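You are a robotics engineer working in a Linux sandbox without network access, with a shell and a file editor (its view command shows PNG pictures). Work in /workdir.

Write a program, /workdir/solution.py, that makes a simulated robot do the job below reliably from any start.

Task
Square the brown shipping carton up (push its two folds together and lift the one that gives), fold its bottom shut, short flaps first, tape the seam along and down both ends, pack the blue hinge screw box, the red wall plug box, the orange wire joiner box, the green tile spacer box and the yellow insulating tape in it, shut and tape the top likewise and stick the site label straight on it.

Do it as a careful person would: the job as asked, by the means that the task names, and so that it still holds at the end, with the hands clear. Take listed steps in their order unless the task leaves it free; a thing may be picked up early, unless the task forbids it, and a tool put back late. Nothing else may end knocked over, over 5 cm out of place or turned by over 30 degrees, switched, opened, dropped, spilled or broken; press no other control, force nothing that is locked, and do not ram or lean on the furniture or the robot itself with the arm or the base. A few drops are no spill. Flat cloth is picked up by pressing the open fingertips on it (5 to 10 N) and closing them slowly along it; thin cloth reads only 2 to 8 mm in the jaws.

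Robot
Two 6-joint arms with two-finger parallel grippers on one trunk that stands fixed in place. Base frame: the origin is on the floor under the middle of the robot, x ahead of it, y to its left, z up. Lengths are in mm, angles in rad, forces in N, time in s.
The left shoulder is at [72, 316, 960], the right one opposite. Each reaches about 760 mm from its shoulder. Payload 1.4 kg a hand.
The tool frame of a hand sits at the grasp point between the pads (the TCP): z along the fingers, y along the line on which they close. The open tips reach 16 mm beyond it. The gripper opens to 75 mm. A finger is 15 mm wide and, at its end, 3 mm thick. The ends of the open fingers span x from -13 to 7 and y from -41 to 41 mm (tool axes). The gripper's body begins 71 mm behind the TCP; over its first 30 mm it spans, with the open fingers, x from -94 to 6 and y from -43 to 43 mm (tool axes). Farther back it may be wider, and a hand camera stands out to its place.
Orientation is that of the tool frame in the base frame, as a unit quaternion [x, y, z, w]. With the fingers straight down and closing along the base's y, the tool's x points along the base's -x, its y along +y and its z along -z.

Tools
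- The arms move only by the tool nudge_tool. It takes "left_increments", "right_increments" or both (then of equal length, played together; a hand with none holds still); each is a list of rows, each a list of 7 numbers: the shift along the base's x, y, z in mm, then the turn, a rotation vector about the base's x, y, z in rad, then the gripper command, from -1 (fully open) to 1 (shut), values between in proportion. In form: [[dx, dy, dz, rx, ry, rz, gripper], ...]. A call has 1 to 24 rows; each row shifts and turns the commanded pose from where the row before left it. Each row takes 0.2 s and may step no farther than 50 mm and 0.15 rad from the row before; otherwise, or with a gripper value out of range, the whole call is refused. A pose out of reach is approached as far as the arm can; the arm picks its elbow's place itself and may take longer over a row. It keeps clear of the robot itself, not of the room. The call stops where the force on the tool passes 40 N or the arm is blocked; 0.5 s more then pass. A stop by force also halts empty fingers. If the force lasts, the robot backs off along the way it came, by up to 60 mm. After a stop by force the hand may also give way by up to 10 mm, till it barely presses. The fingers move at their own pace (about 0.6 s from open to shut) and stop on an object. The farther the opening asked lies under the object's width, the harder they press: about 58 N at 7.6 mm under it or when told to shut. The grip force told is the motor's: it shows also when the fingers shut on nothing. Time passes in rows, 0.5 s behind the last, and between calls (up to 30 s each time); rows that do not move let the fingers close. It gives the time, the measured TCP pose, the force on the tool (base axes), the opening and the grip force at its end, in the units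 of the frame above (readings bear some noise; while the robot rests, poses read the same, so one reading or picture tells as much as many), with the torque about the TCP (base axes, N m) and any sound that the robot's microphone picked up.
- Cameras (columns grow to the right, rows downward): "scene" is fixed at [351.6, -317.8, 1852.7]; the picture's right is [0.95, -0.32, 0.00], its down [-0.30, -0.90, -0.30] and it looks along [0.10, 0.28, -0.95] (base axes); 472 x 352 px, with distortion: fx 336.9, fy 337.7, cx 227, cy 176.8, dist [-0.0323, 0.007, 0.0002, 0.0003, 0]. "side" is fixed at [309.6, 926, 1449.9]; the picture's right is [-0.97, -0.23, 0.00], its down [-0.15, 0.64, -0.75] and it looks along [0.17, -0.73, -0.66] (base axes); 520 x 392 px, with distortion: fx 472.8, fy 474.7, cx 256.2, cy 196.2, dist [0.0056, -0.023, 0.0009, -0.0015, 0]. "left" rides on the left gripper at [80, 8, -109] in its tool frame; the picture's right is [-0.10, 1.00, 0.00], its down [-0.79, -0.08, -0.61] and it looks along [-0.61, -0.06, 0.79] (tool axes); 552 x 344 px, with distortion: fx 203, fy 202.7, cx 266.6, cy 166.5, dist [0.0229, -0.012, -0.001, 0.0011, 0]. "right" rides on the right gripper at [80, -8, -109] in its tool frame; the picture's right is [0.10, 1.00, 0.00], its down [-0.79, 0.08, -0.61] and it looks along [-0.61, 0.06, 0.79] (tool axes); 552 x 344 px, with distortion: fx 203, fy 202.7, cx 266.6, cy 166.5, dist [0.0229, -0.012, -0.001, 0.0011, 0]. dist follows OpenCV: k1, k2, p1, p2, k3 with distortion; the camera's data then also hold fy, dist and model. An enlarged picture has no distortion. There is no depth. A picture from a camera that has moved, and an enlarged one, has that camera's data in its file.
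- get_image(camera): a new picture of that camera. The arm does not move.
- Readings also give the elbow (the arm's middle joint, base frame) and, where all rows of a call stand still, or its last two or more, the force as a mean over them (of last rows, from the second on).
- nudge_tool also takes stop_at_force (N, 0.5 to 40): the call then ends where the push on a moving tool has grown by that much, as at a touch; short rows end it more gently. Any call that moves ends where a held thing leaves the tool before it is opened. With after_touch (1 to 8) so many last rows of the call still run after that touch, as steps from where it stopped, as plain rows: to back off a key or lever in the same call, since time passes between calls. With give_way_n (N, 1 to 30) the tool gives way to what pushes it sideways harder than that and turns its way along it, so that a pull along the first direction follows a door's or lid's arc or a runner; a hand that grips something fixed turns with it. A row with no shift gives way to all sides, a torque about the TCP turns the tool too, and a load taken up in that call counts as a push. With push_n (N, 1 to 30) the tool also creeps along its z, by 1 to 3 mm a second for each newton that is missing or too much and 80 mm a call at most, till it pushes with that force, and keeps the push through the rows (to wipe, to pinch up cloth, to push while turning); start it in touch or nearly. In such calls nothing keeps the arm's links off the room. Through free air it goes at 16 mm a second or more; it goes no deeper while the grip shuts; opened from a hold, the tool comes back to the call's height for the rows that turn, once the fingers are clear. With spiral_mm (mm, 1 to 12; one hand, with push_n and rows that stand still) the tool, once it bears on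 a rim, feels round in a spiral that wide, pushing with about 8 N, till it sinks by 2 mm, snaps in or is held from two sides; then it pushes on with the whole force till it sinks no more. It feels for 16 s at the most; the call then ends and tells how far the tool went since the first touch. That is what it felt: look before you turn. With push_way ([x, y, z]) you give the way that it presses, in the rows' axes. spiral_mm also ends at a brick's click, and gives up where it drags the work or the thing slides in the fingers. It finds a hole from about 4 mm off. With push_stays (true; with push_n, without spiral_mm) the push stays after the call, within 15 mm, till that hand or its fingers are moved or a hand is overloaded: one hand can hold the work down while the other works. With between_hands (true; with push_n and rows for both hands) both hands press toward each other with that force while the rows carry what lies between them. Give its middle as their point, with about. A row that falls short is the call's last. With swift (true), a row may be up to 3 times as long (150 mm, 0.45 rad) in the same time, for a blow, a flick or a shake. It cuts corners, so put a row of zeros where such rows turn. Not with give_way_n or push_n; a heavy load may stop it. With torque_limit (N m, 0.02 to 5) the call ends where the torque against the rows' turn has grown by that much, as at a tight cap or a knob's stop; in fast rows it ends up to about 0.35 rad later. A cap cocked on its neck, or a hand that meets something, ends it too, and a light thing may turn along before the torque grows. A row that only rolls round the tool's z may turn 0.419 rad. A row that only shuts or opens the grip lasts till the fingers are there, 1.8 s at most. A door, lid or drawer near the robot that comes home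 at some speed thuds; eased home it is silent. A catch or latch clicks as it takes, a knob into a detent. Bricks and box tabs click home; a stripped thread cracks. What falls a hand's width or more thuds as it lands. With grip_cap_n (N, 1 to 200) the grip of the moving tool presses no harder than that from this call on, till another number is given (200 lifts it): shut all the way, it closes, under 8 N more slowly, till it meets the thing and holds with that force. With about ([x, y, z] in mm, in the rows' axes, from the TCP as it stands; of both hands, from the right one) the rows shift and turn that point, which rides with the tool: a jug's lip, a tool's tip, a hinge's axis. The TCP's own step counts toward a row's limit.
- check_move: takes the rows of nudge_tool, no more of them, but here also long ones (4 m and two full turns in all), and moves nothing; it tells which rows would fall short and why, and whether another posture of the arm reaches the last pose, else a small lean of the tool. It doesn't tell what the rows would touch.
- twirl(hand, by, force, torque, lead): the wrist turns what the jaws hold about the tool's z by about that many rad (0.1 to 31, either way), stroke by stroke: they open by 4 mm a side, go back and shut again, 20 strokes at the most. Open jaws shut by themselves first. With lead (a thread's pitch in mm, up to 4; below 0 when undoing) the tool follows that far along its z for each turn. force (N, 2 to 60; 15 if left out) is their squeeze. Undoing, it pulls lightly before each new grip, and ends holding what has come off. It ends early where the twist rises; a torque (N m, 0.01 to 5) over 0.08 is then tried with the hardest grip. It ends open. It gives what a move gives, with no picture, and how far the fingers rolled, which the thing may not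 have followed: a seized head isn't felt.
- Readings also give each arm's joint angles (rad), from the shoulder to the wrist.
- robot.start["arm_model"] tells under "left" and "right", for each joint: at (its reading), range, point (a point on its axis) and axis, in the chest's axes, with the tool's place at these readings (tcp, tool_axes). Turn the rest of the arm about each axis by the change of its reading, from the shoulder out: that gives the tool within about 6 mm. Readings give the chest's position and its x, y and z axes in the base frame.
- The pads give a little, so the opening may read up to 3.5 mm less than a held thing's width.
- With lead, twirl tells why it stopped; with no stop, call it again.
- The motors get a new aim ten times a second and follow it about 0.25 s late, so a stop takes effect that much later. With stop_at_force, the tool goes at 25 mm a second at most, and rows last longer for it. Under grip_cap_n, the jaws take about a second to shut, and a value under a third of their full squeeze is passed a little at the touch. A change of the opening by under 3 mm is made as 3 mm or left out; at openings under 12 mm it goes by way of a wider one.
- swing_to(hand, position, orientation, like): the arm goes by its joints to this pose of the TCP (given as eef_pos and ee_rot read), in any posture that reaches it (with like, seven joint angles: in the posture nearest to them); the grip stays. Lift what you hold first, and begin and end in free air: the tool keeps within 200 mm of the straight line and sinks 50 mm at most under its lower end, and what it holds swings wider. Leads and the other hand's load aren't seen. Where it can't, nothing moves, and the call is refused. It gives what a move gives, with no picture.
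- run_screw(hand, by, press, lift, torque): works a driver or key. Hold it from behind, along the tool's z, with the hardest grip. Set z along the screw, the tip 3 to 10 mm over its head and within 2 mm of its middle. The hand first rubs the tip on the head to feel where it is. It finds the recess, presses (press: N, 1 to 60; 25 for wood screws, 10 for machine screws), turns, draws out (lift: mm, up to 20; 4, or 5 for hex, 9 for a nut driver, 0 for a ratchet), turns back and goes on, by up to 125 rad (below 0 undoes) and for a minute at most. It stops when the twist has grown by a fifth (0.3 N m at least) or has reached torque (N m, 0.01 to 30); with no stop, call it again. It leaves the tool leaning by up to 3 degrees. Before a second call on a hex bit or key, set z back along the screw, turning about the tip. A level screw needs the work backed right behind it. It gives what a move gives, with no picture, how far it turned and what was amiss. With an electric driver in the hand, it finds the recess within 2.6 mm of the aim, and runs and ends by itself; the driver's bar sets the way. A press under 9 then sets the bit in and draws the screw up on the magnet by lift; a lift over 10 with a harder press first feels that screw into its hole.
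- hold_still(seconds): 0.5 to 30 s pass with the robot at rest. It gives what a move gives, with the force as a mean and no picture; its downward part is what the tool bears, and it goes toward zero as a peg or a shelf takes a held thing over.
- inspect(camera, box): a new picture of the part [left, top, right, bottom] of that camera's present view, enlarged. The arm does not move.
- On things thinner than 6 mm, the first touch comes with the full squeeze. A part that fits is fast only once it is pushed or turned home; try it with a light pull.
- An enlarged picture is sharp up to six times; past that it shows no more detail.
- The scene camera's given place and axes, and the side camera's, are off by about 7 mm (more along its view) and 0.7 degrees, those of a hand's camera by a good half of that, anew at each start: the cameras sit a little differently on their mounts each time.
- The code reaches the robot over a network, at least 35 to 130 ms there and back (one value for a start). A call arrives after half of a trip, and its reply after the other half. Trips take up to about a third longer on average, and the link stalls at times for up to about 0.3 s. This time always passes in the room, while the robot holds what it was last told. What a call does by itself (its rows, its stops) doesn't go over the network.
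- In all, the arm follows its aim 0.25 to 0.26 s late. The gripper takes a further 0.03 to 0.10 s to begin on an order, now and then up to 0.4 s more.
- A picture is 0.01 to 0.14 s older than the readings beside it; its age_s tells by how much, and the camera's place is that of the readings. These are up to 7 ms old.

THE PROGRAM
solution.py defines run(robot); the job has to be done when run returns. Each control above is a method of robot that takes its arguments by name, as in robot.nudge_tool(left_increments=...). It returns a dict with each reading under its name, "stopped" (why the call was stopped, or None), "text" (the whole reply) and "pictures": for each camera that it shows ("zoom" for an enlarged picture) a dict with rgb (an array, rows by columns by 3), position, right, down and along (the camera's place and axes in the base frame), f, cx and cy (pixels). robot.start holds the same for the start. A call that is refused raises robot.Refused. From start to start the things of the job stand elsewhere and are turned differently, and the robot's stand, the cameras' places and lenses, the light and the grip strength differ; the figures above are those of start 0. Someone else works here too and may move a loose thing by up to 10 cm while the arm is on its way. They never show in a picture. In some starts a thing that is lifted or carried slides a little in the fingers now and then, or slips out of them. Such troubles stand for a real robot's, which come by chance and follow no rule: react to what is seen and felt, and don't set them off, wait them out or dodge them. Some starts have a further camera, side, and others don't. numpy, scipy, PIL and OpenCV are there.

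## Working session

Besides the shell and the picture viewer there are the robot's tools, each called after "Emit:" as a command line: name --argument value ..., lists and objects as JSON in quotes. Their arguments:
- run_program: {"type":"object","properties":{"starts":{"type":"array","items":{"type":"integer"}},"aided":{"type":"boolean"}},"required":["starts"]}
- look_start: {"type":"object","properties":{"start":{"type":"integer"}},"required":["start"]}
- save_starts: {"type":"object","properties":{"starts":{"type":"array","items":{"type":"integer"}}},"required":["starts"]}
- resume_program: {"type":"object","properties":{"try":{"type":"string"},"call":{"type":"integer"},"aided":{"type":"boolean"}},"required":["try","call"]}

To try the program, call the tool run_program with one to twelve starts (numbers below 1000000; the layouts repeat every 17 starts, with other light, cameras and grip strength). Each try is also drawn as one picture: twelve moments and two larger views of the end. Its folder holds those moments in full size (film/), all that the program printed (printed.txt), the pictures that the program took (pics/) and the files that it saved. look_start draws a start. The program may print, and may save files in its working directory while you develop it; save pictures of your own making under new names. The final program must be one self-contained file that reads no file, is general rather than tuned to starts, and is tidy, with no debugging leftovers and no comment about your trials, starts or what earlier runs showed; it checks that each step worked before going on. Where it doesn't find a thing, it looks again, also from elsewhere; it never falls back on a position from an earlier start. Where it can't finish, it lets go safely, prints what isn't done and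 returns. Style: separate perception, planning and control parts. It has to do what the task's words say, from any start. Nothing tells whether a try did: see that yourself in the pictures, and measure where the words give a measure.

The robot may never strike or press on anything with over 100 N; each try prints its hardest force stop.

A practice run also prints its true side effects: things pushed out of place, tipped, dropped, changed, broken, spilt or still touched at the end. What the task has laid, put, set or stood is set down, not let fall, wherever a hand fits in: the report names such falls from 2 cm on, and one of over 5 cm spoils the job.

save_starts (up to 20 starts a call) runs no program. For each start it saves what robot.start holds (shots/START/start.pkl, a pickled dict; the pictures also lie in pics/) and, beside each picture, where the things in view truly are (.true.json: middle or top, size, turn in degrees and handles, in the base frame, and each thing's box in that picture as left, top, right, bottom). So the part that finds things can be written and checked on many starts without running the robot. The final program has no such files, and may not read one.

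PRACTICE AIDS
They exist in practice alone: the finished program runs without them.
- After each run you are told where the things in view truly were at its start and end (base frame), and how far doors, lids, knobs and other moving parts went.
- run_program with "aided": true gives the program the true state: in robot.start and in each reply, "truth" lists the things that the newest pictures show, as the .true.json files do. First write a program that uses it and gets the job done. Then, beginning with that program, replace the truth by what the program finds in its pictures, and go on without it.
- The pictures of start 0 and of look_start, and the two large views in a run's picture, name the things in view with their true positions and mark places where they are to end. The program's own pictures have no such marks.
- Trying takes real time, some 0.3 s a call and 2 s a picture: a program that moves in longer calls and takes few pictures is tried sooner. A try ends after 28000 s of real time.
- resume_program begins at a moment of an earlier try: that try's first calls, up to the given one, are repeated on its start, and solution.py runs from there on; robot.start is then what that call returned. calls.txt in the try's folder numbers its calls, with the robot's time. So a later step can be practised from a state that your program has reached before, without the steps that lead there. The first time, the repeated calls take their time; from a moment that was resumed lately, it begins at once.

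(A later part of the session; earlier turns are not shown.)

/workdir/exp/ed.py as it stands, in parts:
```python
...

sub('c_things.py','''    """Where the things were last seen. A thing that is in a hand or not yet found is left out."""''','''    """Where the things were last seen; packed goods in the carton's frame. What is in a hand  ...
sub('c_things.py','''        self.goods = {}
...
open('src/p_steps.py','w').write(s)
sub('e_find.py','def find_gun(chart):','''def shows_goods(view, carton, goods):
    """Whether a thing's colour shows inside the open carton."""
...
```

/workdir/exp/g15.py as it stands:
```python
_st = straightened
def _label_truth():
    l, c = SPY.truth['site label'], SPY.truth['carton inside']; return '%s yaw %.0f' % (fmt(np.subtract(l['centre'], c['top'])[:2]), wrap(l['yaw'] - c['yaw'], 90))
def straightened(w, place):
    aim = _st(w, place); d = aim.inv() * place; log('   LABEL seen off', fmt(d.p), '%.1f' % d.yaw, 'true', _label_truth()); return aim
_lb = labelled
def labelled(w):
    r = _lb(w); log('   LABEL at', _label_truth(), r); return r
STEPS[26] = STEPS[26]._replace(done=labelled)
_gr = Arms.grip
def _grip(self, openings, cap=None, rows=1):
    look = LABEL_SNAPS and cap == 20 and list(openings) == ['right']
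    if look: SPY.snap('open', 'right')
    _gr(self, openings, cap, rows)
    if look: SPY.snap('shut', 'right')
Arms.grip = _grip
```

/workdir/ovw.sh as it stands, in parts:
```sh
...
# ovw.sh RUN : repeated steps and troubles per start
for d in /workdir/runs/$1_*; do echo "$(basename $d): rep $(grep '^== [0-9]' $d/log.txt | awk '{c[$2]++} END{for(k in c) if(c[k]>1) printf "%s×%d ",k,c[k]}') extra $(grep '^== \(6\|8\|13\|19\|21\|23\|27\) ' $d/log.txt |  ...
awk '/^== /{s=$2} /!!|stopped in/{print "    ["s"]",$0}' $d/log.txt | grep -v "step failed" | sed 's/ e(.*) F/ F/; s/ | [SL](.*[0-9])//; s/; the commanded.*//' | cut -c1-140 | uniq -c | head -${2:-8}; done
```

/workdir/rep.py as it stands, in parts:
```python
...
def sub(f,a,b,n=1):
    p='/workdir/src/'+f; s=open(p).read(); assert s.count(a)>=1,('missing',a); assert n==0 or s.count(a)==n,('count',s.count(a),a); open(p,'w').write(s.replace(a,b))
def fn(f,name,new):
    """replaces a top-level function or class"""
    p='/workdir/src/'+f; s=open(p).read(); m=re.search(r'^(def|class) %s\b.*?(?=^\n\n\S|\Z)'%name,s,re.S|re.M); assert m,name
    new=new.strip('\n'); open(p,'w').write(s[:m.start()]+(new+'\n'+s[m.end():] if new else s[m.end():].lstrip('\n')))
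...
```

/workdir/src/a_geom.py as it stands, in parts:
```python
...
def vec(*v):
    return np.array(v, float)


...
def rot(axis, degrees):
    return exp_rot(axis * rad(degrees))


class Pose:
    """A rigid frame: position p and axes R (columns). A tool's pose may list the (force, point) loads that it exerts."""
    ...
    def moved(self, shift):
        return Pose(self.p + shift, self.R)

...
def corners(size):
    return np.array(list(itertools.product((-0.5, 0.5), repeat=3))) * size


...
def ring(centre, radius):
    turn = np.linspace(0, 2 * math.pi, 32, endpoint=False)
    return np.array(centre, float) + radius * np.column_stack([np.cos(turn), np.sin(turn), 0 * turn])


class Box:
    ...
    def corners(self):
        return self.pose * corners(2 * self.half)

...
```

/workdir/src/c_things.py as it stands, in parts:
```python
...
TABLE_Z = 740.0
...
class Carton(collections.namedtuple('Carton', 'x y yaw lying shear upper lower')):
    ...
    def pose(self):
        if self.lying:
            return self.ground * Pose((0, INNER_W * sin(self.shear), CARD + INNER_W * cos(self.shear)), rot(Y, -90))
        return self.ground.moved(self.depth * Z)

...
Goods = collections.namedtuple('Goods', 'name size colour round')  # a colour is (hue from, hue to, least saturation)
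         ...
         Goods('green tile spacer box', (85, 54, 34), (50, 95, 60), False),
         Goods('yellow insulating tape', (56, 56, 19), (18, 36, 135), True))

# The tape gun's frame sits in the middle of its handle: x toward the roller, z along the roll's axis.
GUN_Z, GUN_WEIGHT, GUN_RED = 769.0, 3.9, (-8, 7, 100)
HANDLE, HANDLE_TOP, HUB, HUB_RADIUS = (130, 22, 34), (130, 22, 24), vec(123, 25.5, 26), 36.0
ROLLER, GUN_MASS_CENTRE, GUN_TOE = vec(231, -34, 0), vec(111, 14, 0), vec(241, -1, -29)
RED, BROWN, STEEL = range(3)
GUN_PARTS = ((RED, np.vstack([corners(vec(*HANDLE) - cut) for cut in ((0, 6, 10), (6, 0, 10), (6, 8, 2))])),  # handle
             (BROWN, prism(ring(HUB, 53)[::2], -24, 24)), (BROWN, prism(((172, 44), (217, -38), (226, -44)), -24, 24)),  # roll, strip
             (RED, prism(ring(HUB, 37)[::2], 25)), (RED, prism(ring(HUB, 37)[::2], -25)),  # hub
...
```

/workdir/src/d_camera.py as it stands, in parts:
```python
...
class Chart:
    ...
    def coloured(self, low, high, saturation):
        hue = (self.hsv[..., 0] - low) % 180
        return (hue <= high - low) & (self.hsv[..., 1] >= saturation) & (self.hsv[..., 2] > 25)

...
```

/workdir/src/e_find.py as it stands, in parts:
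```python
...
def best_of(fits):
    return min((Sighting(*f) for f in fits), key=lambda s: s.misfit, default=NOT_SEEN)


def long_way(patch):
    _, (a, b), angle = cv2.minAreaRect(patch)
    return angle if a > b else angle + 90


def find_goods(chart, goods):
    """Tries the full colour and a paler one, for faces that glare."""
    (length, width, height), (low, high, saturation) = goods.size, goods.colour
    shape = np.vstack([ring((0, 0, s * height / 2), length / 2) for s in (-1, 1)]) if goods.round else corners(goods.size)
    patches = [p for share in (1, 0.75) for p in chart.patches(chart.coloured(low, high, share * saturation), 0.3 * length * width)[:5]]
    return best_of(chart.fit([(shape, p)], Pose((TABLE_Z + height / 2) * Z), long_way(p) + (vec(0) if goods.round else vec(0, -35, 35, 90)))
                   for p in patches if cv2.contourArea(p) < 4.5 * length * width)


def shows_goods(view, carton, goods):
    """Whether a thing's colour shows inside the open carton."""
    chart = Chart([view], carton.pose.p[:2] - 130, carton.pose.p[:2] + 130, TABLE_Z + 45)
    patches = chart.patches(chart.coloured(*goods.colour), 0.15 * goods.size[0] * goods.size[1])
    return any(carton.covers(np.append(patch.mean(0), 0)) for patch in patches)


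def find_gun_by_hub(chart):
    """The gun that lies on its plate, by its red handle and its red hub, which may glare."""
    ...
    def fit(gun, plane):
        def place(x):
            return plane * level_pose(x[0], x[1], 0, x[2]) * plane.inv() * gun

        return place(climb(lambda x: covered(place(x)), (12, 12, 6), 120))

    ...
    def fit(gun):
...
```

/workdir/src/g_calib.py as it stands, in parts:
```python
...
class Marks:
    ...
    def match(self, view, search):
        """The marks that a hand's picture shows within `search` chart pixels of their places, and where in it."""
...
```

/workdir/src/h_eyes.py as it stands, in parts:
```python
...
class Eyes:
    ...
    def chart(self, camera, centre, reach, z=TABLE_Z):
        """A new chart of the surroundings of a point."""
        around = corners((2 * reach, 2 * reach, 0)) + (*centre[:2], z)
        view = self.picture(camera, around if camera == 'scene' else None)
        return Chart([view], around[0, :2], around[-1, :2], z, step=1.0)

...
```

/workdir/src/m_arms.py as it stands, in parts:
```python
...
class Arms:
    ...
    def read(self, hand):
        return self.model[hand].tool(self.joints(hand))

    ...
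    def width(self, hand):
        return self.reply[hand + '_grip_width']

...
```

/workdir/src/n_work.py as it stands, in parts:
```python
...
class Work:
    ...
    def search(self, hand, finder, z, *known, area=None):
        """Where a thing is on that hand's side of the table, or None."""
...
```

View /workdir/v/a.png

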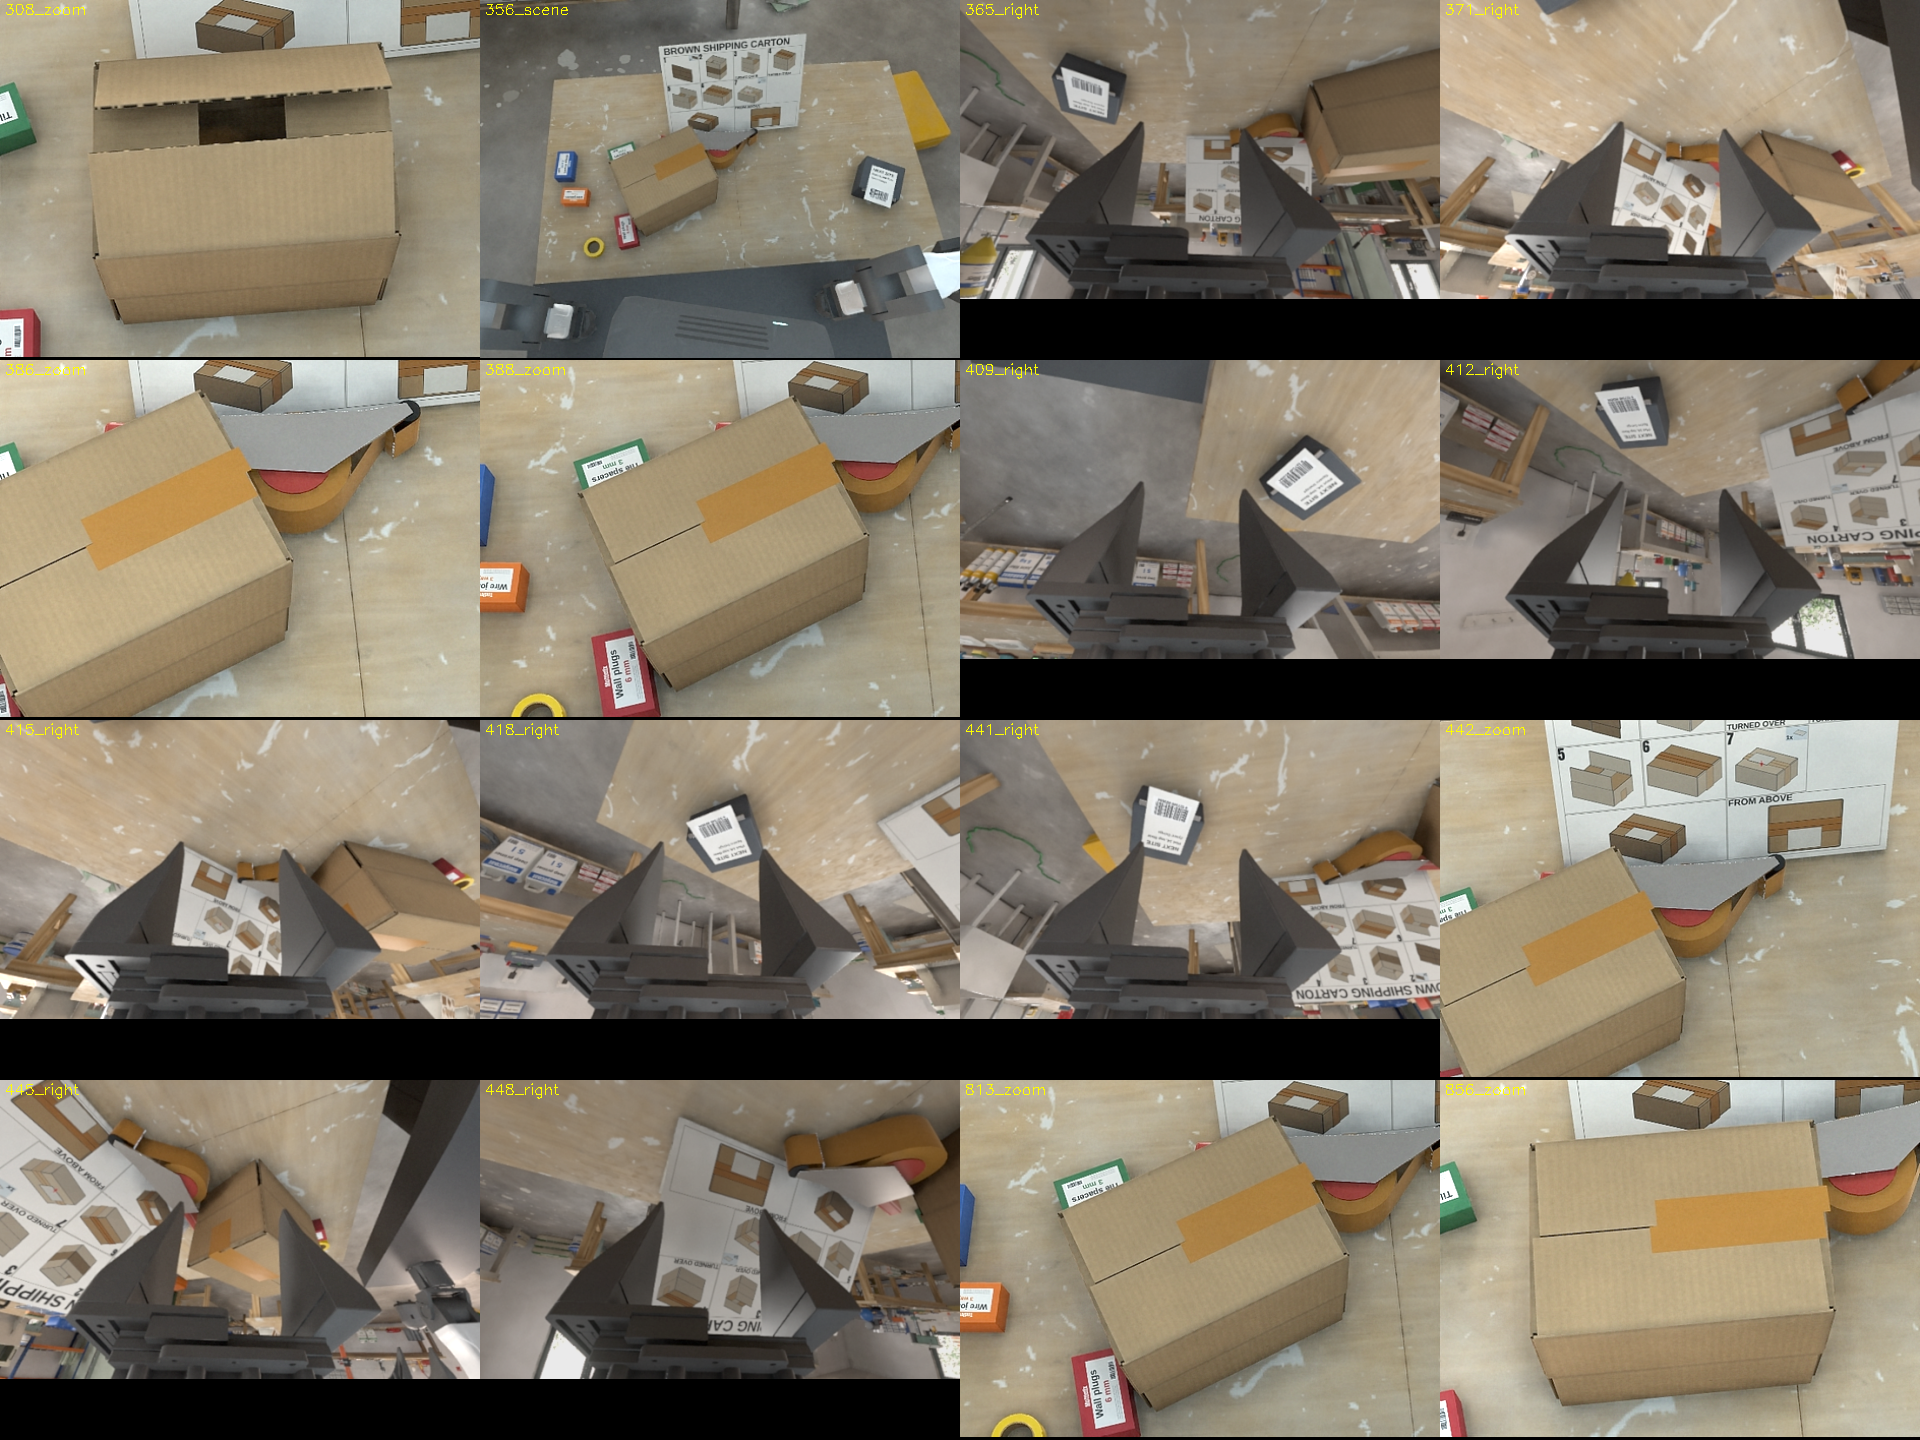

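```bash
cd /workdir && sed -n 18,112p src/a_geom.py; sed -n 52,117p src/d_camera.py; sed -n 60,142p src/j_route.py
```

```text
from scipy.spatial.transform import Rotation


class Trouble(Exception):
    """Something did not go as planned."""


class GivenUp(Trouble):
    """A step has used up its tries."""


def require(condition, complaint):
    if not condition:
        raise Trouble(complaint)


# ======================================================================================
# MODELS: geometry
# ======================================================================================
X, Y, Z = np.eye(3)
rad, deg = math.radians, math.degrees


def vec(*v):
    return np.array(v, float)


def norm(v):
    return float(np.linalg.norm(v))


def unit(v):
    return np.asarray(v, float) / max(norm(v), 1e-12)


def sin(degrees):
    return math.sin(rad(degrees))


def cos(degrees):
    return math.cos(rad(degrees))


def wrap(angle, period=360.0):
    return (angle + period / 2) % period - period / 2


def exp_rot(rotation_vector):
    return cv2.Rodrigues(np.array(rotation_vector, float))[0]


def log_rot(R):
    return Rotation.from_matrix(R).as_rotvec()


def rot(axis, degrees):
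    return exp_rot(axis * rad(degrees))


class Pose:
    """A rigid frame: position p and axes R (columns). A tool's pose may list the (force, point) loads that it exerts."""

    def __init__(self, p=(0, 0, 0), R=None, loads=()):
        self.p, self.R, self.loads = np.array(p, float), np.eye(3) if R is None else np.array(R, float), loads

    def __mul__(self, other):
        if isinstance(other, Pose):
            return Pose(self.p + self.R @ other.p, self.R @ other.R)
        return np.asarray(other, float) @ self.R.T + self.p

    def inv(self):
        return Pose(-self.R.T @ self.p, self.R.T)

    def moved(self, shift):
        return Pose(self.p + shift, self.R)

    def backed(self, distance):
        return self.moved(-distance * self.R[:, 2])

    def turned(self, R, about):
        return Pose(about + R @ (self.p - about), R @ self.R)

    def pushing(self, force, point):
        return Pose(self.p, self.R, self.loads + ((np.array(force, float), point),))

    def touch_first(self):
        """This pose without its loads and then with them, so that the tool lands on the spot before it presses."""
        return [Pose(self.p, self.R), self]

    def blend(self, other, t):
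        return Pose(self.p + t * (other.p - self.p), exp_rot(t * log_rot(other.R @ self.R.T)) @ self.R)

    def angle_to(self, other):
        return deg(norm(log_rot(other.R @ self.R.T)))



def disc(radius):
    return cv2.getStructuringElement(cv2.MORPH_ELLIPSE, (2 * round(radius) + 1,) * 2)


DIRECTIONS = ring((0, 0, 0), 1)[:, :2]


class Chart:
    """Pictures taken from one place, laid flat on a level: columns run along x and rows along y."""

    def __init__(self, views, low, high, z, step=1.25):
        self.eye, self.low, self.z, self.step = views[0].pose.p, np.array(low, float), z, step
        x, y = np.meshgrid(np.arange(low[0], high[0], step), np.arange(low[1], high[1], step))
        self.points = np.dstack([x, y, np.full_like(x, z)])
        self.paint(views)

    def paint(self, views):
        self.rgb = np.zeros(self.points.shape, np.uint8)
        for view in views:
            colours, seen = view.sample(self.points)
            self.rgb[seen] = colours[seen]
        self.hsv = cv2.cvtColor(cv2.GaussianBlur(self.rgb, (0, 0), 0.8), cv2.COLOR_RGB2HSV).astype(np.int16)

    def coloured(self, low, high, saturation):
        hue = (self.hsv[..., 0] - low) % 180
        return (hue <= high - low) & (self.hsv[..., 1] >= saturation) & (self.hsv[..., 2] > 25)

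    def patches(self, mask, least, close=3.0, thin=2.0):
        """Convex outlines (x, y) of the mask's patches of at least that area, the largest first."""
        mask = cv2.morphologyEx(mask.astype(np.uint8), cv2.MORPH_CLOSE, disc(close / self.step))
        cv2.drawContours(mask, cv2.findContours(mask, cv2.RETR_EXTERNAL, cv2.CHAIN_APPROX_SIMPLE)[0], -1, 1, cv2.FILLED)
        mask = cv2.morphologyEx(mask, cv2.MORPH_OPEN, disc(thin / self.step))
        hulls = [cv2.convexHull(c) for c in cv2.findContours(mask, cv2.RETR_EXTERNAL, cv2.CHAIN_APPROX_SIMPLE)[0]]
        hulls = [(self.low + self.step * h[:, 0]).astype(np.float32) for h in hulls]
        return sorted((h for h in hulls if cv2.contourArea(h) >= least), key=cv2.contourArea, reverse=True)

    def shadow(self, points):
        """Where points in space show on the chart."""
        return self.eye[:2] + (points - self.eye)[..., :2] * ((self.eye[2] - self.z) / np.maximum(self.eye[2] - points[..., 2:], 20))

    def fit(self, pairs, plane, yaws):
        """The pose, slid and turned in a plane, that lays each shape's outline on its patch, and the misfit in mm."""
        reach = [(patch @ DIRECTIONS.T).max(0) for _, patch in pairs]

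        def place(x):
            return plane * level_pose(x[0], x[1], 0, x[2])

        def misfit(x):
            gaps = np.concatenate([(self.shadow(place(x) * shape) @ DIRECTIONS.T).max(0) - r for (shape, _), r in zip(pairs, reach)])
            return gaps - np.clip(np.median(gaps), -1.5, 1.5)

        x, y, _ = plane.inv() * (*pairs[0][1].mean(0), self.z)
        best = min((least_squares(misfit, [x, y, yaw], loss='cauchy') for yaw in yaws), key=lambda r: r.cost)
        return place(best.x), float(np.sqrt(np.mean(best.fun ** 2)))

    def overlay(self, outlines, agreements):
        """Paints convex shapes in space, each in a numbered colour, over one another; sums how well the chart agrees, and how well it could."""
        shadows = [(self.shadow(points) - self.low) / self.step for _, points in outlines]
        low, high = np.clip([np.vstack(shadows).min(0), np.vstack(shadows).max(0) + 2], 0, self.rgb.shape[1::-1]).astype(int)
        painted = np.full((high - low)[::-1] + 1, 255, np.uint8)
        for (colour, _), shadow in zip(outlines, shadows):
            cv2.fillConvexPoly(painted, cv2.convexHull(np.round(16 * (shadow - low)).astype(np.int32)), colour, shift=4)
        spots = [agreement[low[1]:high[1], low[0]:high[0]][painted[:-1, :-1] == colour] for colour, agreement in enumerate(agreements)]
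        return vec(*map(np.sum, spots)), vec(*map(len, spots))
                spare = self.clearance(q) - min([wanted] + [c - 2 + 0.05 * length(q, end) for end, c in ends])
                if spare < 0:
                    break
                t, last = min(1.0, t + max(8.0, 0.6 * spare) / whole), t
            return last

        def grow(tree, target):
            """Extends the tree's nearest branch toward the target; True when it gets there."""
            branch = tree[int(np.argmin(np.linalg.norm((np.array([b[-1] for b in tree]) - target) * LEVER, axis=1)))]
            share = reach(branch[-1], target)
            if share > 0:
                tree.append(branch + [branch[-1] + (share if share == 1 else 0.8 * share) * (target - branch[-1])])
            return share == 1

        def shortened(path):
            for _ in range(60):
                i, j = sorted(rng.integers(0, len(path) - 1, 2))
                whole = rng.random() < 0.5
                a, b = (path[i], path[j + 1]) if whole else (path[k] + rng.random() * (path[k + 1] - path[k]) for k in (i, j))
                if i < j and reach(a, b) == 1:
                    path = path[:i + 1] + ([] if whole else [a, b]) + path[j + 1:]
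            return path

        if reach(start, goal) == 1:
            return [goal]
        trees = [[[start]], [[goal]]]
        low, high = np.min([ROUTE_LOW, start, goal], 0), np.max([ROUTE_HIGH, start, goal], 0)
        above = [self.arm.joints(self.arm.tool(q).moved(up * Z).backed(back))
                 for up, back in ((70, 0), (50, 60), (150, 0), (130, 80)) for q in (start, goal)]
        for turn in range(1200):
            own, other = trees[turn % 2], trees[1 - turn % 2]
            centre = own[rng.integers(len(own))][-1] if rng.random() < 0.6 else start + rng.random() * (goal - start)
            target = above[turn] if turn < len(above) else centre + rng.normal(size=6) * rng.uniform(20, 130) / LEVER.clip(250)
            grow(own, np.clip(target, low, high))
            if grow(other, own[-1][-1]):
                return shortened(trees[0][-1] + trees[1][-1][-2::-1])[1:]
        require(wanted > 10, 'no free way for the %s arm' % self.arm.hand)
        return self.route(start, goal, wanted - 8)

    def poses(self, start, goal):
        """The route as tool poses, about a row apart; closer on the way down, so that the hand never comes down hard on a thing."""
        poses = []
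        for q in self.route(start, goal):
            a, b = self.arm.tool(start), self.arm.tool(q)
            n = math.ceil(max(norm(a.p - b.p) / 36, (a.p - b.p)[2] / 21, a.angle_to(b) / 7, np.abs(q - start).max() / 0.14, 1))
            poses += [self.arm.tool(start + (q - start) * (i + 1) / n) for i in range(n)]
            start = q
        return poses

    def way_out(self, pose):
        """Where a short, straight move from a tight place leads that gains room the soonest."""
        ways = [unit(way) for way in itertools.product((-1, 0, 1), (-1, 0, 1), (0, 0.4, 1)) if any(way)] + [-pose.R[:, 2]]
        way = max(ways, key=lambda way: sum(self.ease(pose.moved(far * way), 20) / far for far in range(5, 55, 5)))
        return pose.moved(50 * way)

    def way_up(self, pose, rise, drift=0.0):
        """Tool poses that lead up out of a narrow place, `drift` aside at each, and each as free as a small sidestep can make it."""
        rng, path = np.random.default_rng(2), [pose]
        while path[-1].p[2] < pose.p[2] + rise:
            above = path[-1].moved(12 * Z + drift)
            steps = np.vstack([np.zeros(6), rng.normal(size=(50, 6)) * (2.5, 2.5, 0, 0.025, 0.025, 0.01)])
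            trials = [(above.turned(exp_rot(step[3:]), above.p).moved(step[:3]), norm(step / (1, 1, 1, 0.01, 0.01, 0.01))) for step in steps]
            path.append(max(trials, key=lambda trial: self.ease(trial[0], 14) - 0.15 * trial[1])[0])
        return path

    def viewpoint(self, lens, points, normal, seed):
        """A tool pose from which the hand's camera has the most of the points on a face in plain sight, squarely and near."""
        rng, centre, found = np.random.default_rng(seed), points.mean(0), []
        for _ in range(4000):
            axes, way = heading(rng.uniform(15, 110), rng.uniform(-90, 90)), unit(normal + 0.5 * Z + 0.5 * rng.normal(size=3))
            distance = rng.uniform(220, 480)
            pose = Pose(centre + distance * way - axes @ self.arm.mount.p, axes)
            view = lens.seen_from(pose * self.arm.mount)
            if view.inside(view.project(points), 15).all() and self.arm.margin([pose]) > 0.15:
                found.append((np.dot(way, normal) / math.sqrt(distance), len(found), pose))
        best, most, screens = None, 0.4, [box for box in self.boxes if not box.holds(centre)]
        for _, _, pose in sorted(found, reverse=True):
            if most < 1 and self.clearance(self.arm.joints(pose)) > 30:
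                hidden = np.vstack([placed(self.outline[self.outline[:, 2] > -100], pose), self.other_arm])
                share = in_sight(pose * self.arm.mount.p, points, screens, hidden).mean()
                best, most = (pose, share) if share > most else (best, most)
        require(best, 'the %s hand has no place to look from' % self.arm.hand)
        return best
```

```bash
cd /workdir && cat src/z_dev.py | cut -c1-200; cat cfg.sh mk.sh; wc -l exp/g13.py exp/g15.py; cat exp/g13.py | head -70
```

```text
# ---- development layer (never part of the final program) ----
import glob, io, os, pickle, sys, time, traceback
np.set_printoptions(precision=0, suppress=True, linewidth=220)
_LOG = open('log.txt', 'w')
SLOW = RENUMBER = None; TRIES = 4
LAST_STEP, SNAP, SNAP_CAMS, ASSIST, FORCE = 99, None, ('side',), set(), set()
def log(*a):
    print(*a, file=_LOG); _LOG.flush()
def fmt(v, k=0): return '(' + ' '.join('%.*f' % (k, x) for x in v) + ')'
def cfmt(c): return 'none' if c is None else '%s%s y%.1f s%.0f %s' % ('L' if c.lying else 'S', fmt(c[:2]), c.yaw, c.shear, fmt(c.upper))
def where():
    fr = sys._getframe(2)
    while fr.f_back and (fr.f_code.co_name in ('go', 'go_on', 'shift', 'settle', 'travel', 'roll', 'stand_back', 'dab', 'move', 'play', 'grip', 'picture', 'chart', 'look', 'face', 'see', 'call', '_rol
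        last = fr.f_code.co_name; fr = fr.f_back
    return '%s:%d' % (fr.f_code.co_name, fr.f_lineno - fr.f_code.co_firstlineno)
def true_carton(T, top):
    f = T.get('carton')
    if not f: return None
    walls = sorted((t for k, t in T.items() if k.endswith(' wall')), key=lambda t: -t['n'])
    now = 2 if not walls else walls[0]['now'] if 'back' not in walls[0]['name'] else 180 - walls[0]['now']
    shear, yaw, lying = (90 - now if top else now - 90), wrap(f['yaw'] + 90, 180), f['tilt'] < 45 or f['tilt'] > 135
    if lying: d = vec(0, -2 * INNER_W * sin(shear) if top else 0, 0)
    else: d = vec(INNER_W * cos(shear) + CARD / 2, INNER_W * sin(shear), 0) * (-1 if top else 1)
    p = f['centre'] + rot(Z, yaw) @ d
    names = ('back', 'front', 'left', 'right') if top else ('front', 'back', 'left', 'right')
    upper = tuple(T.get('carton %s %s flap' % (n, 'top' if top else 'bottom'), {}).get('now', 0) for n in names)
    return Carton(p[0], p[1], yaw, lying, FLAT if shear < -85 else shear, upper, FOLDED if top else UP)

class Spy:
    def __init__(self, robot):
        self._r = robot; self.start = robot.start; self.Refused = robot.Refused
        self.n = self.moved_at = 0; self.truth = {}; self.w = None; self.shown = ''; self.hist = []; self.busy = False
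        self._take(robot.start)
    def _take(self, r):
        for t in r.get('truth', []): self.truth[t['name'].replace('brown shipping ', '')] = dict(t, n=self.n)
    def top(self):
        T = self.truth
        return bool(self.w and self.w.room.carton and self.w.room.carton.lower == FOLDED)
    def carton(self, top=None): return true_carton(self.truth, self.top() if top is None else top)
    def __getattr__(self, name):
        f = getattr(self._r, name)
        def call(**kw):
            r = f(**kw); self.n += 1; self._take(r); at = where()
            if name == 'check_move':
                if 'fall short' in r['text']: log('#%d %s w0.0 CHECK %s' % (self.n, at, r['text'][:150].replace('\n', ' ')))
                return r
            self.hist.append((self.n, name, at, kw, {k: v for k, v in r.items() if k != 'pictures'}))
            if name in ('nudge_tool', 'hold_still'):
                self.moved_at = self.n; A = self.w.arms; s = ''
                extra = [l for l in r['text'].split('\n') if not l.startswith(('left_', 'right_', 'chest', 'time_s')) and 'joints allow' not in l and 'stops so far' not in l]
                for h in HANDS:
                    if h + '_increments' in kw:
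                        P = A.model[h].tool(np.delete(np.array(r[h + '_joint angles'], float), 2))
                        s += ' %s%s e%s F%s w%.1f' % (h[0].upper(), fmt(P * TIP), fmt(P * TIP - A.goal[h] * TIP), fmt(r[h + '_wrist_force']), r[h + '_grip_width'])
                c = self.carton(); t = self.truth.get('carton')
                c = c and cfmt(c) + (' tilt%d' % t['tilt'] if t['tilt'] not in (0, 90, 180) else '')
                log('#%d %s%s%s' % (self.n, at, s, ' | ' + c if c and c != self.shown else ''), *extra); self.shown = c
            return r
        return call
    def snap(self, name, cam='side', at=None, size=520):
        if cam not in HANDS and cam not in self.cams: cam = 'scene'
        if cam in HANDS: p = self.get_image(camera=cam)['pictures'][cam]; v = View(p, self.w.eyes.place(cam))
        else:
            at = vec(*self.w.room.carton[:2], 850) if at is None else at
            p = self.inspect(camera=cam, box=View(self.cams[cam]).window(corners((size * .6,) * 3) + at))['pictures']['zoom']
            v = View(p, self.w.eyes.scene if cam == 'scene' else None)
        cv2.imwrite('s%04d_%s_%s.png' % (self.n, name.replace(':', '-'), cam), p['rgb'][..., ::-1])
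        return v

def _dump(obj, name):
    class P(pickle.Pickler):
        def persistent_id(self, o):
            if o is SPY: return 'robot'
            if isinstance(o, type) and globals().get(o.__name__) is o: return o.__name__
    import copyreg
    def enc(o):
        if o is SPY: return ('@robot',)
        if isinstance(o, tuple) and hasattr(o, '_fields'): return ('@nt', type(o).__name__, [enc(x) for x in o])
        if isinstance(o, tuple): return ('@t', [enc(x) for x in o])
        if isinstance(o, list): return [enc(x) for x in o]
        if isinstance(o, dict): return ('@d', [(enc(k), enc(v)) for k, v in o.items()])
        if globals().get(type(o).__name__) is type(o):
            if id(o) in memo: return ('@ref', id(o))
            memo[id(o)] = o
            return ('@o', type(o).__name__, id(o), {k: enc(v) for k, v in o.__dict__.items()})
        return o
    memo = {}
    pickle.dump(enc(obj), open(name, 'wb'))
def _load(name, robot=None):
    memo = {}
    def dec(o):
        if isinstance(o, list): return [dec(x) for x in o]
        if not isinstance(o, tuple): return o
        if o[0] == '@robot': return robot
        if o[0] == '@nt': return globals()[o[1]](*dec(o[2]))
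        if o[0] == '@t': return tuple(dec(o[1]))
        if o[0] == '@d': return {dec(k): dec(v) for k, v in o[1]}
        if o[0] == '@ref': return memo[o[1]]
        x = memo[o[2]] = object.__new__(globals()[o[1]]); x.__dict__.update({k: dec(v) for k, v in o[3].items()}); return x
    return dec(pickle.load(open(name, 'rb')))
def _key(r): return '%.1f_%d' % (r['time_s'], round(1000 * sum(abs(x) for h in HANDS for x in r[h + '_joint angles'])))

_picture = Eyes.picture
def _pic(self, camera, points=None):
    v = _picture(self, camera, points)
    _dump(dict(view=v, truth=SPY.truth, balls=self.hidden(), tools={h: self.body.read(h) for h in HANDS}, room=SPY.w.room, guesses=SPY.w.guesses,
               widths={h: self.body.width(h) for h in HANDS}), 'p%04d_%s_%s.pkl' % (SPY.n, where().split(':')[0], camera))
    return v
Eyes.picture = _pic
FITS = []; _fit = fit_carton
def fit_carton(*a, **k):
    r = _fit(*a, **k); FITS.append(r[1]); return r
_carton = Eyes.carton
def _see_carton(self, guesses, *a, **k):
    try: c = _carton(self, guesses, *a, **k)
    except Trouble:
        if 'carton' not in ASSIST: raise
        c = None
    t = SPY.carton(c.lower == FOLDED if c else guesses[0].lower == FOLDED)
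    log('   SEEN', cfmt(c), ' TRUE', cfmt(t), 'fits', fmt(FITS[:4], 2), len(FITS), '%.2f' % max(FITS)); FITS.clear()
    if t and min(t.upper) > 85: t = t.but(upper=FOLDED)
    if t and c and (norm(np.subtract(c[:2], t[:2])) > 8 or abs(c.yaw - t.yaw) > 2.5 or abs(c.shear - t.shear) > 4 or np.abs(np.subtract(c.upper, t.upper))[:2 if min(t.upper[:2]) > 35 else 4].max() > 1
        log('   !! carton seen wrongly'); c = None if 'carton' in ASSIST else c
    return c or t
Eyes.carton = _see_carton
_move = Arms.move
def _moved(self, goals, **k):
    at = where(); legs = [goals]
    if SLOW and re.search(SLOW, at) and sys._getframe(2).f_code.co_name != 'travel':
        G = {h: g if isinstance(g, list) else [g] for h, g in goals.items()}
        legs = [{h: g[min(i, len(g) - 1)] for h, g in G.items()} for i in range(max(map(len, G.values())))]
    for leg in legs:
        try: _move(self, leg, **k)
        finally:
            if SNAP and re.search(SNAP, at):
                for cam in SNAP_CAMS: SPY.snap(at, cam)
Arms.move = _moved
_require = require
def require(c, why):
    if not c: log('   !! TROUBLE at', where(), why)
    _require(c, why)
def report_things(w):
    T = SPY.truth; s = []
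    for g, p in w.room.goods.items():
        t = T.get(g.name)
        if t: s.append('%s %s %.0f' % (g.name[:3], fmt(p.p - t['centre']), wrap(p.yaw - t['yaw'], 180)))
    t = T.get('red tape gun')
    if t and w.room.gun: s.append('gun %s %.1f' % (fmt((w.room.gun * vec(90, 17, 0)) - t['centre']), wrap(w.room.gun.yaw - t['yaw'])))
    t = T.get('site label')
    if t and w.room.feeder: s.append('label %s %.1f' % (fmt(w.room.feeder.p - t['centre']), wrap(w.room.feeder.yaw - t['yaw'] - 90)))
    log('   THINGS', ', '.join(s), '| carton', cfmt(w.room.carton), 'TRUE', cfmt(SPY.carton()), '| board', w.room.board and fmt(w.room.board.p))
def after_step(w, i):
    if i == 0: report_things(w)
def before_all(w): pass
def _traced(i, step):
    def act(w):
        _dump((i, SPY.moved_at, w, SPY.truth, SPY.cams), 'ck_%s.pkl' % _key(w.arms.reply))
        log('== %d %s (resume at %d, t=%.0f)' % (i, step.name, SPY.moved_at, w.arms.reply['time_s']))
        try: step.act(w)
        except Trouble as e: log('   !! step failed:', e); w.room.carton and SPY.snap('fail', 'side', size=700); raise
        after_step(w, i)
    return step._replace(act=act)
def run(robot):
    global SPY
    SPY = Spy(robot); first = 0; t0 = time.process_time()
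    found = sorted(glob.glob('/workdir/runs/*/ck_%s.pkl' % _key(robot.start)), key=os.path.getmtime) if robot.start['time_s'] > 0.5 else []
    if found:
        first, SPY.n, w, T, SPY.cams = _load(found[0], SPY); SPY.truth = dict(T, **SPY.truth); SPY.moved_at = SPY.n; log('resumed from', found[0])
    else:
        w = Work(SPY); SPY.cams = {k: v for k, v in robot.start['pictures'].items() if k not in HANDS}
    SPY.w = w; i = first; w.room.__dict__.setdefault('gun_zone', None); w.room.__dict__.setdefault('stopped_short', collections.Counter()); w.__dict__.setdefault('failed_picks', []); w.__dict__.setdef
    if RENUMBER and found: first = i = RENUMBER
    try:
        before_all(w)
        for i, step in enumerate(STEPS):
            if first <= i <= LAST_STEP:
                if i in FORCE or (found and i == first): FORCE.discard(i); once = [False]; step = step._replace(done=lambda w, d=step.done, once=once: once.pop() if once else d(w))
                w.carry_out(_traced(i, step)._replace(tries=min(step.tries, TRIES) if TRIES < 4 else step.tries))
        w.stand_back(); _dump((min(LAST_STEP, i) + 1, SPY.moved_at, w, SPY.truth, SPY.cams), 'ck_%s.pkl' % _key(w.arms.reply))
        log('== end (resume at %d)' % SPY.moved_at); print('reached the end, cpu %.0f' % (time.process_time() - t0))
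    except Trouble as e:
        log('GAVE UP', e); print('gave up at', i, STEPS[i].name, e)
    except Exception:
        log(traceback.format_exc()); print(traceback.format_exc().splitlines()[-1])
    pickle.dump(SPY.hist, open('hist.pkl', 'wb'))
#!/bin/bash
# cfg.sh 'python lines' [extra files]: build the dev program with these settings
cd /workdir; echo -e "$1" > exp/cfg.py; shift; for f in "$@"; do cat $f >> exp/cfg.py; done; ./mk.sh dev exp/cfg.py
#!/bin/bash
# mk.sh            -> final solution.py ;  mk.sh dev [extra.py] -> with the development layer
cd /workdir; cat src/[a-y]_*.py > solution.py
if [ "$1" = dev ]; then cat src/z_dev.py $2 >> solution.py; fi
python3 -m py_compile solution.py
  24 exp/g13.py
  16 exp/g15.py
  40 total
def _gun_truth(tag):
    t = SPY.truth['red tape gun']; log('   GUN', tag, fmt(t['handles'][0]), 'yaw', t['yaw'], 'tilt', t['tilt'], 'fresh' if t['n'] >= SPY.n - 1 else 'old')
_cg, _pg, _sg = carry_gun, push_gun, sight_gun
def carry_gun(w, grip, opening, held, release, lying):
    log('   CARRY', fmt(w.room.gun.inv() * grip.p), opening, 'roll', roll_of(w.room.gun), '->', fmt(lying.p), round(lying.yaw), roll_of(lying)); _cg(w, grip, opening, held, release, lying)
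def push_gun(w, a, b, lying):
    log('   PUSH ->', fmt(lying.p)); _pg(w, a, b, lying)
def sight_gun(w):
    g = _sg(w); _gun_truth('seen %s %d r%d true' % (fmt(g.p), g.yaw, roll_of(g))); return g

_play = Arms.play; _INJ = {}
def _inject(self, aims, loose=False, **k):
    w = SPY.w
    if 'right' in aims and self.load['right'] and self.load['right'].weight > 3 and self.width('right') < 27 and INJECT(w) and not _INJ.get('done'):
        rng = np.random.default_rng(int(abs(w.room.feeder.p[0]) * 1000))
        _INJ['rows'] = _INJ.get('rows', 0) + len(aims['right'][:24]); over = _INJ['rows'] - rng.integers(10, 260)
        if over > 0:
            _INJ['done'] = True; n = max(1, len(aims['right'][:24]) - over)
            _play(self, {h: p[:n] for h, p in aims.items()}, loose, **k); self.opening['right'] = 27
            try: _play(self, {h: (p[n:n + 2] or p[-1:]) for h, p in aims.items()}, True)
            finally: log('   INJECTED SLIP'); self.grip({'right': 0}, rows=3); SPY.snap('dropped', 'scene', at=vec(500, -200, 780), size=900); _gun_truth('dropped'); self.goal.update({h: self.read(h) for h in HANDS})
            raise Trouble('injected slip')
    return _play(self, aims, loose, **k)
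Arms.play = _inject
```

```bash
cd /workdir && ls runs | cut -d_ -f1 | sort | uniq -c | awk '{printf "%s:%s ", $2,$1}' | tail -c 400; echo; for f in runs/{07[5-9],08,09,10}*/log.txt; do grep -q INJECTED $f && continue; grep -H "left the tool" $f | sed 's/runs\///; s/\/log.txt//' | awk '{print}' | grep -v "fold_long\|stand_up\|carry_by" | sed 's/Stopped.*//; s/stopped.*//' | cut -c1-110; done | awk '{print $1,$2,$3,$4,$5}' | column -c 200 | head -70
```

```text
0:1 041:1 042:1 043:1 044:1 045:1 046:1 047:1 048:1 049:1 050:1 051:1 052:1 053:1 054:1 055:1 056:1 057:4 060:4 061:1 062:4 063:1 064:1 065:1 066:1 067:1 068:1 069:6 070:1 071:1 072:6 073:4 074:12 075:7 076:12 077:8 078:12 079:1 080:1 081:12 082:1 083:1 084:12 085:12 086:1 087:1 088:1 089:1 090:12 091:1 092:1 093:1 094:1 095:12 096:1 097:1 098:1 099:12 100:4 101:1 102:1 103:12 104:12 105:1 106:12 bash: column: command not found
```

```bash
cd /workdir && python3 - <<'E'
import glob,re,collections
rows=[]
for f in sorted(glob.glob('runs/*/log.txt')):
    r=f.split('/')[1]
    if r[:3]<'069': continue
    t=open(f).read()
    if 'INJECTED' in t: continue
    for l in t.split('\n'):
        if 'left the tool' in l and l.startswith('#'):
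            m=re.match(r'#(\d+) (\S+) ([LR]\([^)]*\))',l)
            if m and re.search('tape_|gun|set_down|pick_up|label',m.group(2)): rows.append((r,m.group(2),m.group(3),re.search(r'in row \d+',l).group(0)[7:] if 'in row' in l else ''))
for k,v in sorted(collections.Counter(x[1] for x in rows).items()): print(k,v,'; '.join('%s %s'%(x[0].replace('_start','_'),x[2]) for x in rows if x[1]==k)[:420])
E
```

```text
measure_gun:3 2 084_47 R(451 -512 984); 095_82 R(482 -502 998)
pick_up:10 5 078_26 L(431 386 811); 078_29 L(352 381 801); 090_73 L(277 331 810); 095_78 L(553 255 817); 095_79 L(307 192 816)
put_gun_back:9 3 069_3 R(531 -424 928); 072_3 R(479 -417 907); 076_4 R(539 -253 925)
set_down:10 1 104_123 L(455 299 779)
set_down:6 5 078_26 L(496 396 817); 078_33 L(517 147 981); 089_63 L(499 280 816); 089_63 L(515 147 1006); 090_68 L(584 330 846)
set_down:7 1 090_70 L(417 298 830)
stick_label:11 1 090_71 R(489 -537 877)
take_gun:5 5 069_6 R(400 -353 1033); 074_15 R(482 -374 910); 075_15 R(485 -376 914); 075_16 R(436 -363 808); 075_3 R(632 -402 1034)
take_gun:7 2 078_26 R(473 -335 875); 081_34 R(586 -307 1012)
take_gun:8 3 084_47 R(443 -378 1012); 090_73 R(365 -401 925); 095_78 R(319 -419 873)
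tape_left_half:18 1 076_5 R(491 -402 1159)
tape_left_half:8 1 090_67 R(701 -181 1035)
tape_left_half:9 1 095_87 R(545 -423 1127)
tape_right_half:12 1 076_9 R(438 -365 1064)
```

```bash
cd /workdir && cat rep.py; sed -n 112,135p src/a_geom.py; cat > /tmp/p1.py <<'E'
from rep import *
sub('c_things.py', """         Goods('yellow insulating tape', (56, 56, 19), (18, 36, 135), True))
""", """         Goods('yellow insulating tape', (56, 56, 19), (18, 36, 135), True))
# A box's frame has x along its length and y across its width. These are its axes when it has tumbled.
ON_SIDE, ON_END = rot(X, 90), rot(Y, -90)


def on_end(pose):
    return pose.R[2, 0] > 0.7

""")
fn('e_find.py', 'find_goods', '''def find_goods(chart, goods):
    """Tries the full colour and a paler one, for faces that glare. A box on its side is given as if it lay flat, and is handled so."""
    (length, width, height), (low, high, saturation) = goods.size, goods.colour
    shape = np.vstack([ring((0, 0, s * height / 2), length / 2) for s in (-1, 1)]) if goods.round else corners(goods.size)
    patches = [p for share in (1, 0.75) for p in chart.patches(chart.coloured(low, high, share * saturation), 0.3 * length * width)[:5]]

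    def resting(axes):
        points, turns = shape @ axes.T, vec(0) if goods.round else vec(0, -35, 35, 90)
        plane = Pose((TABLE_Z + points[:, 2].max()) * Z)
        return best_of(chart.fit([(points, p)], plane, long_way(p) + turns) for p in patches if cv2.contourArea(p) < 4.5 * length * width)

    flat = resting(np.eye(3))
    if goods.round or flat.misfit < 1 or not flat.pose:
        return flat
    side, end = resting(ON_SIDE), resting(ON_END)
    return best_of([flat, (side.pose.moved((height - width) / 2 * Z), 1.3 * side.misfit), (end.pose * Pose(R=ON_END), 1.3 * end.misfit)])
''')
E
python3 /tmp/p1.py; sed -n 1,40p exp/offline.py; cat src/h_eyes.py | sed -n 5,63p
```

```text
"""helpers for editing the sources"""
import re
def sub(f,a,b,n=1):
    p='/workdir/src/'+f; s=open(p).read(); assert s.count(a)>=1,('missing',a); assert n==0 or s.count(a)==n,('count',s.count(a),a); open(p,'w').write(s.replace(a,b))
def fn(f,name,new):
    """replaces a top-level function or class"""
    p='/workdir/src/'+f; s=open(p).read(); m=re.search(r'^(def|class) %s\b.*?(?=^\n\n\S|\Z)'%name,s,re.S|re.M); assert m,name
    new=new.strip('\n'); open(p,'w').write(s[:m.start()]+(new+'\n'+s[m.end():] if new else s[m.end():].lstrip('\n')))
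def meth(f,name,new):
    p='/workdir/src/'+f; s=open(p).read(); ms=list(re.finditer(r'^    def %s\(.*?(?=^\n    def |^\n    @|^\n\n\S|\Z)'%name,s,re.S|re.M)); assert len(ms)==1,name; m=ms[0]
    new=new.strip('\n'); open(p,'w').write(s[:m.start()]+(new+'\n'+s[m.end():] if new else s[m.end()+1:]))

    @property
    def yaw(self):
        return deg(math.atan2(self.R[1, 0], self.R[0, 0]))


def level_pose(x, y, z, yaw):
    return Pose((x, y, z), rot(Z, yaw))


def tool_axes(along, camera_side):
    """Tool axes with the fingers pointing `along` and the hand camera toward `camera_side`."""
    z = unit(along)
    x = unit(camera_side - z * np.dot(camera_side, z))
    return np.column_stack([x, np.cross(z, x), z])


def heading(pitch, azimuth=0.0, roll=0.0):
    """Tool axes with the fingers pitched down and swung to the left; unrolled, the camera is under the hand."""
    return rot(Z, azimuth) @ rot(Y, 90 + pitch) @ rot(Z, roll)


def corners(size):
    return np.array(list(itertools.product((-0.5, 0.5), repeat=3))) * size
import glob,pickle,json,sys,os
for f in sorted(glob.glob('/workdir/src/[a-y]_*.py')): exec(compile(open(f).read(),f,'exec'))
np.set_printoptions(precision=1,suppress=True,linewidth=200)
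def start(s): return pickle.load(open(f'/workdir/shots/{s}/start.pkl','rb'))
def truth(s):
    T={}
    for f in glob.glob(f'/workdir/shots/{s}/pics/*.true.json'):
        for t in json.load(open(f))['things']: T[t['name'].replace('brown shipping ','')]=t
    return T
def rundir(n): return glob.glob('/workdir/runs/%03d_*'%n)[0]
def bright(im): return (255*np.clip(im*min(2.5,230/np.percentile(im,99.5))/255,0,1)**0.8).astype(np.uint8)
def grid(ims,cols):
    ims=list(ims)
    while len(ims)%cols: ims.append(ims[0]*0)
    return np.vstack([np.hstack(ims[i:i+cols]) for i in range(0,len(ims),cols)])
def show(im,name='a'): cv2.imwrite(f'/workdir/v/{name}.png',im[...,::-1] if im.ndim==3 else im)
def snaps(n,pat=''):
    return [pickle.load(open(f,'rb')) for f in sorted(glob.glob(rundir(n)+'/s[0-9]*%s*.pkl'%pat))]
def rpose(rd,h): return Pose(rd[h+'_eef_pos'],Rotation.from_quat(rd[h+'_ee_rot']).as_matrix())
def draw_balls(im,v,B,k=1,col=(0,255,0)):
    uv=v.project(B[:,:3]); d=(v.pose.inv()*B[:,:3])[:,2]
    for (a,b),dd,r in zip(uv,d,B[:,3]):
        if dd>10: cv2.circle(im,(int((a+.5)*k),int((b+.5)*k)),max(1,int(k*r*v.K[0,0]/dd)),col,1)

def snaps2(n,s,pat=''):
    return [pickle.load(open(f,'rb')) for f in sorted(glob.glob('/workdir/runs/%03d_start%d/s[0-9]*%s*.pkl'%(n,s,pat)))]
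def draw_boxes(v,boxes,hidden=None,k=2,col=(0,255,0),im=None):
    if im is None: im=cv2.resize(bright(v.rgb),None,fx=k,fy=k,interpolation=cv2.INTER_CUBIC)
    P=box_edges(boxes,14); ok=in_sight(v.pose.p,P[:,2],boxes,hidden)
    for u in (v.project(P[ok,2])+.5)*k-.5: cv2.circle(im,(int(u[0]*8),int(u[1]*8)),8,col,-1,cv2.LINE_AA,3)
    return im
_src=open('/workdir/src/z_dev.py').read()
exec(_src[_src.index('def _load'):_src.index('def _key')]); exec(_src[_src.index('def fmt'):_src.index('def where')]); exec(_src[_src.index('def true_carton'):_src.index('class Spy')])
def pics(run,pat=''): return [dict(_load(f),file=f) for f in sorted(glob.glob('/workdir/runs/%s*/p[0-9]*.pkl'%run)) if re.search(pat,os.path.basename(f))]
Room.gun_zone=None
# ======================================================================================
class Eyes:
    """Takes pictures and finds the things in them. `body` tells where the arms are."""

    def __init__(self, robot, body):
        self.robot, self.body = robot, body
        self.lenses = {camera: View(robot.start['pictures'][camera]) for camera in ('scene', *HANDS)}
        self.scene = self.lenses['scene'].pose

    def place(self, camera):
        return self.scene if camera == 'scene' else self.body.read(camera) * self.body.model[camera].mount

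    def picture(self, camera, points=None):
        """A camera's whole picture, or the part of it that holds the points, enlarged."""
        pose = self.place(camera)
        if points is None:
            return View(self.robot.get_image(camera=camera)['pictures'][camera], pose)
        box = self.lenses[camera].seen_from(pose).window(points)
        return View(self.robot.inspect(camera=camera, box=box)['pictures']['zoom'], pose)

    def survey(self):
        """The scene camera's picture, then enlarged parts of it that cover the work."""
        tiles = [corners((340, 430, 0)) + (x, y, TABLE_Z) for x in (350, 650) for y in (400, -400, 0)]
        return [self.picture('scene', points) for points in [None] + tiles]

    def chart(self, camera, centre, reach, z=TABLE_Z):
        """A new chart of the surroundings of a point."""
        around = corners((2 * reach, 2 * reach, 0)) + (*centre[:2], z)
        view = self.picture(camera, around if camera == 'scene' else None)
        return Chart([view], around[0, :2], around[-1, :2], z, step=1.0)

    def hidden(self):
        """Balls round what of the robot may hide a thing from the scene camera."""
        return np.vstack([self.body.balls(hand) for hand in HANDS])

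    def carton(self, guesses):
        """The carton in the likeliest of the states that it may be in; it is sought farther afield if none fits well."""
        hidden = self.hidden()

        def views(cartons, margin):
            points = np.vstack([box.corners() for carton in cartons for box in carton.boxes()])
            return [self.picture('scene', np.vstack([points + margin, points - margin]))]

        close = views(guesses, 25)
        fits = [fit_carton(close, guess, hidden) for guess in guesses]
        carton, score = max(fits, key=lambda fit: fit[1] + 0.1 * (fit is fits[0] and fit[0].lying))
        for reach, doubtful in ((120, 1.0), (260, 0.85)):
            if score < doubtful:
                elsewhere = search_carton(views(guesses, reach - 10), guesses, hidden, reach)
                carton, score = max((carton, score), fit_carton(views([elsewhere], 25), elsewhere, hidden, 10), key=lambda fit: fit[1])
        require(score > 0.8, 'the carton is not to be made out')
        return carton

    def held_gun(self):
        """The tape gun in the frame of the hand that shows it, or None."""
        tool = self.body.read('right')
        middle = tool * GUN_HELD * GUN_MASS_CENTRE
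        pose, misfit = find_held_gun(self.chart('scene', middle, 190, middle[2]), tool * GUN_HELD)
        return tool.inv() * pose if misfit < 2 * WELL_SEEN else None
```

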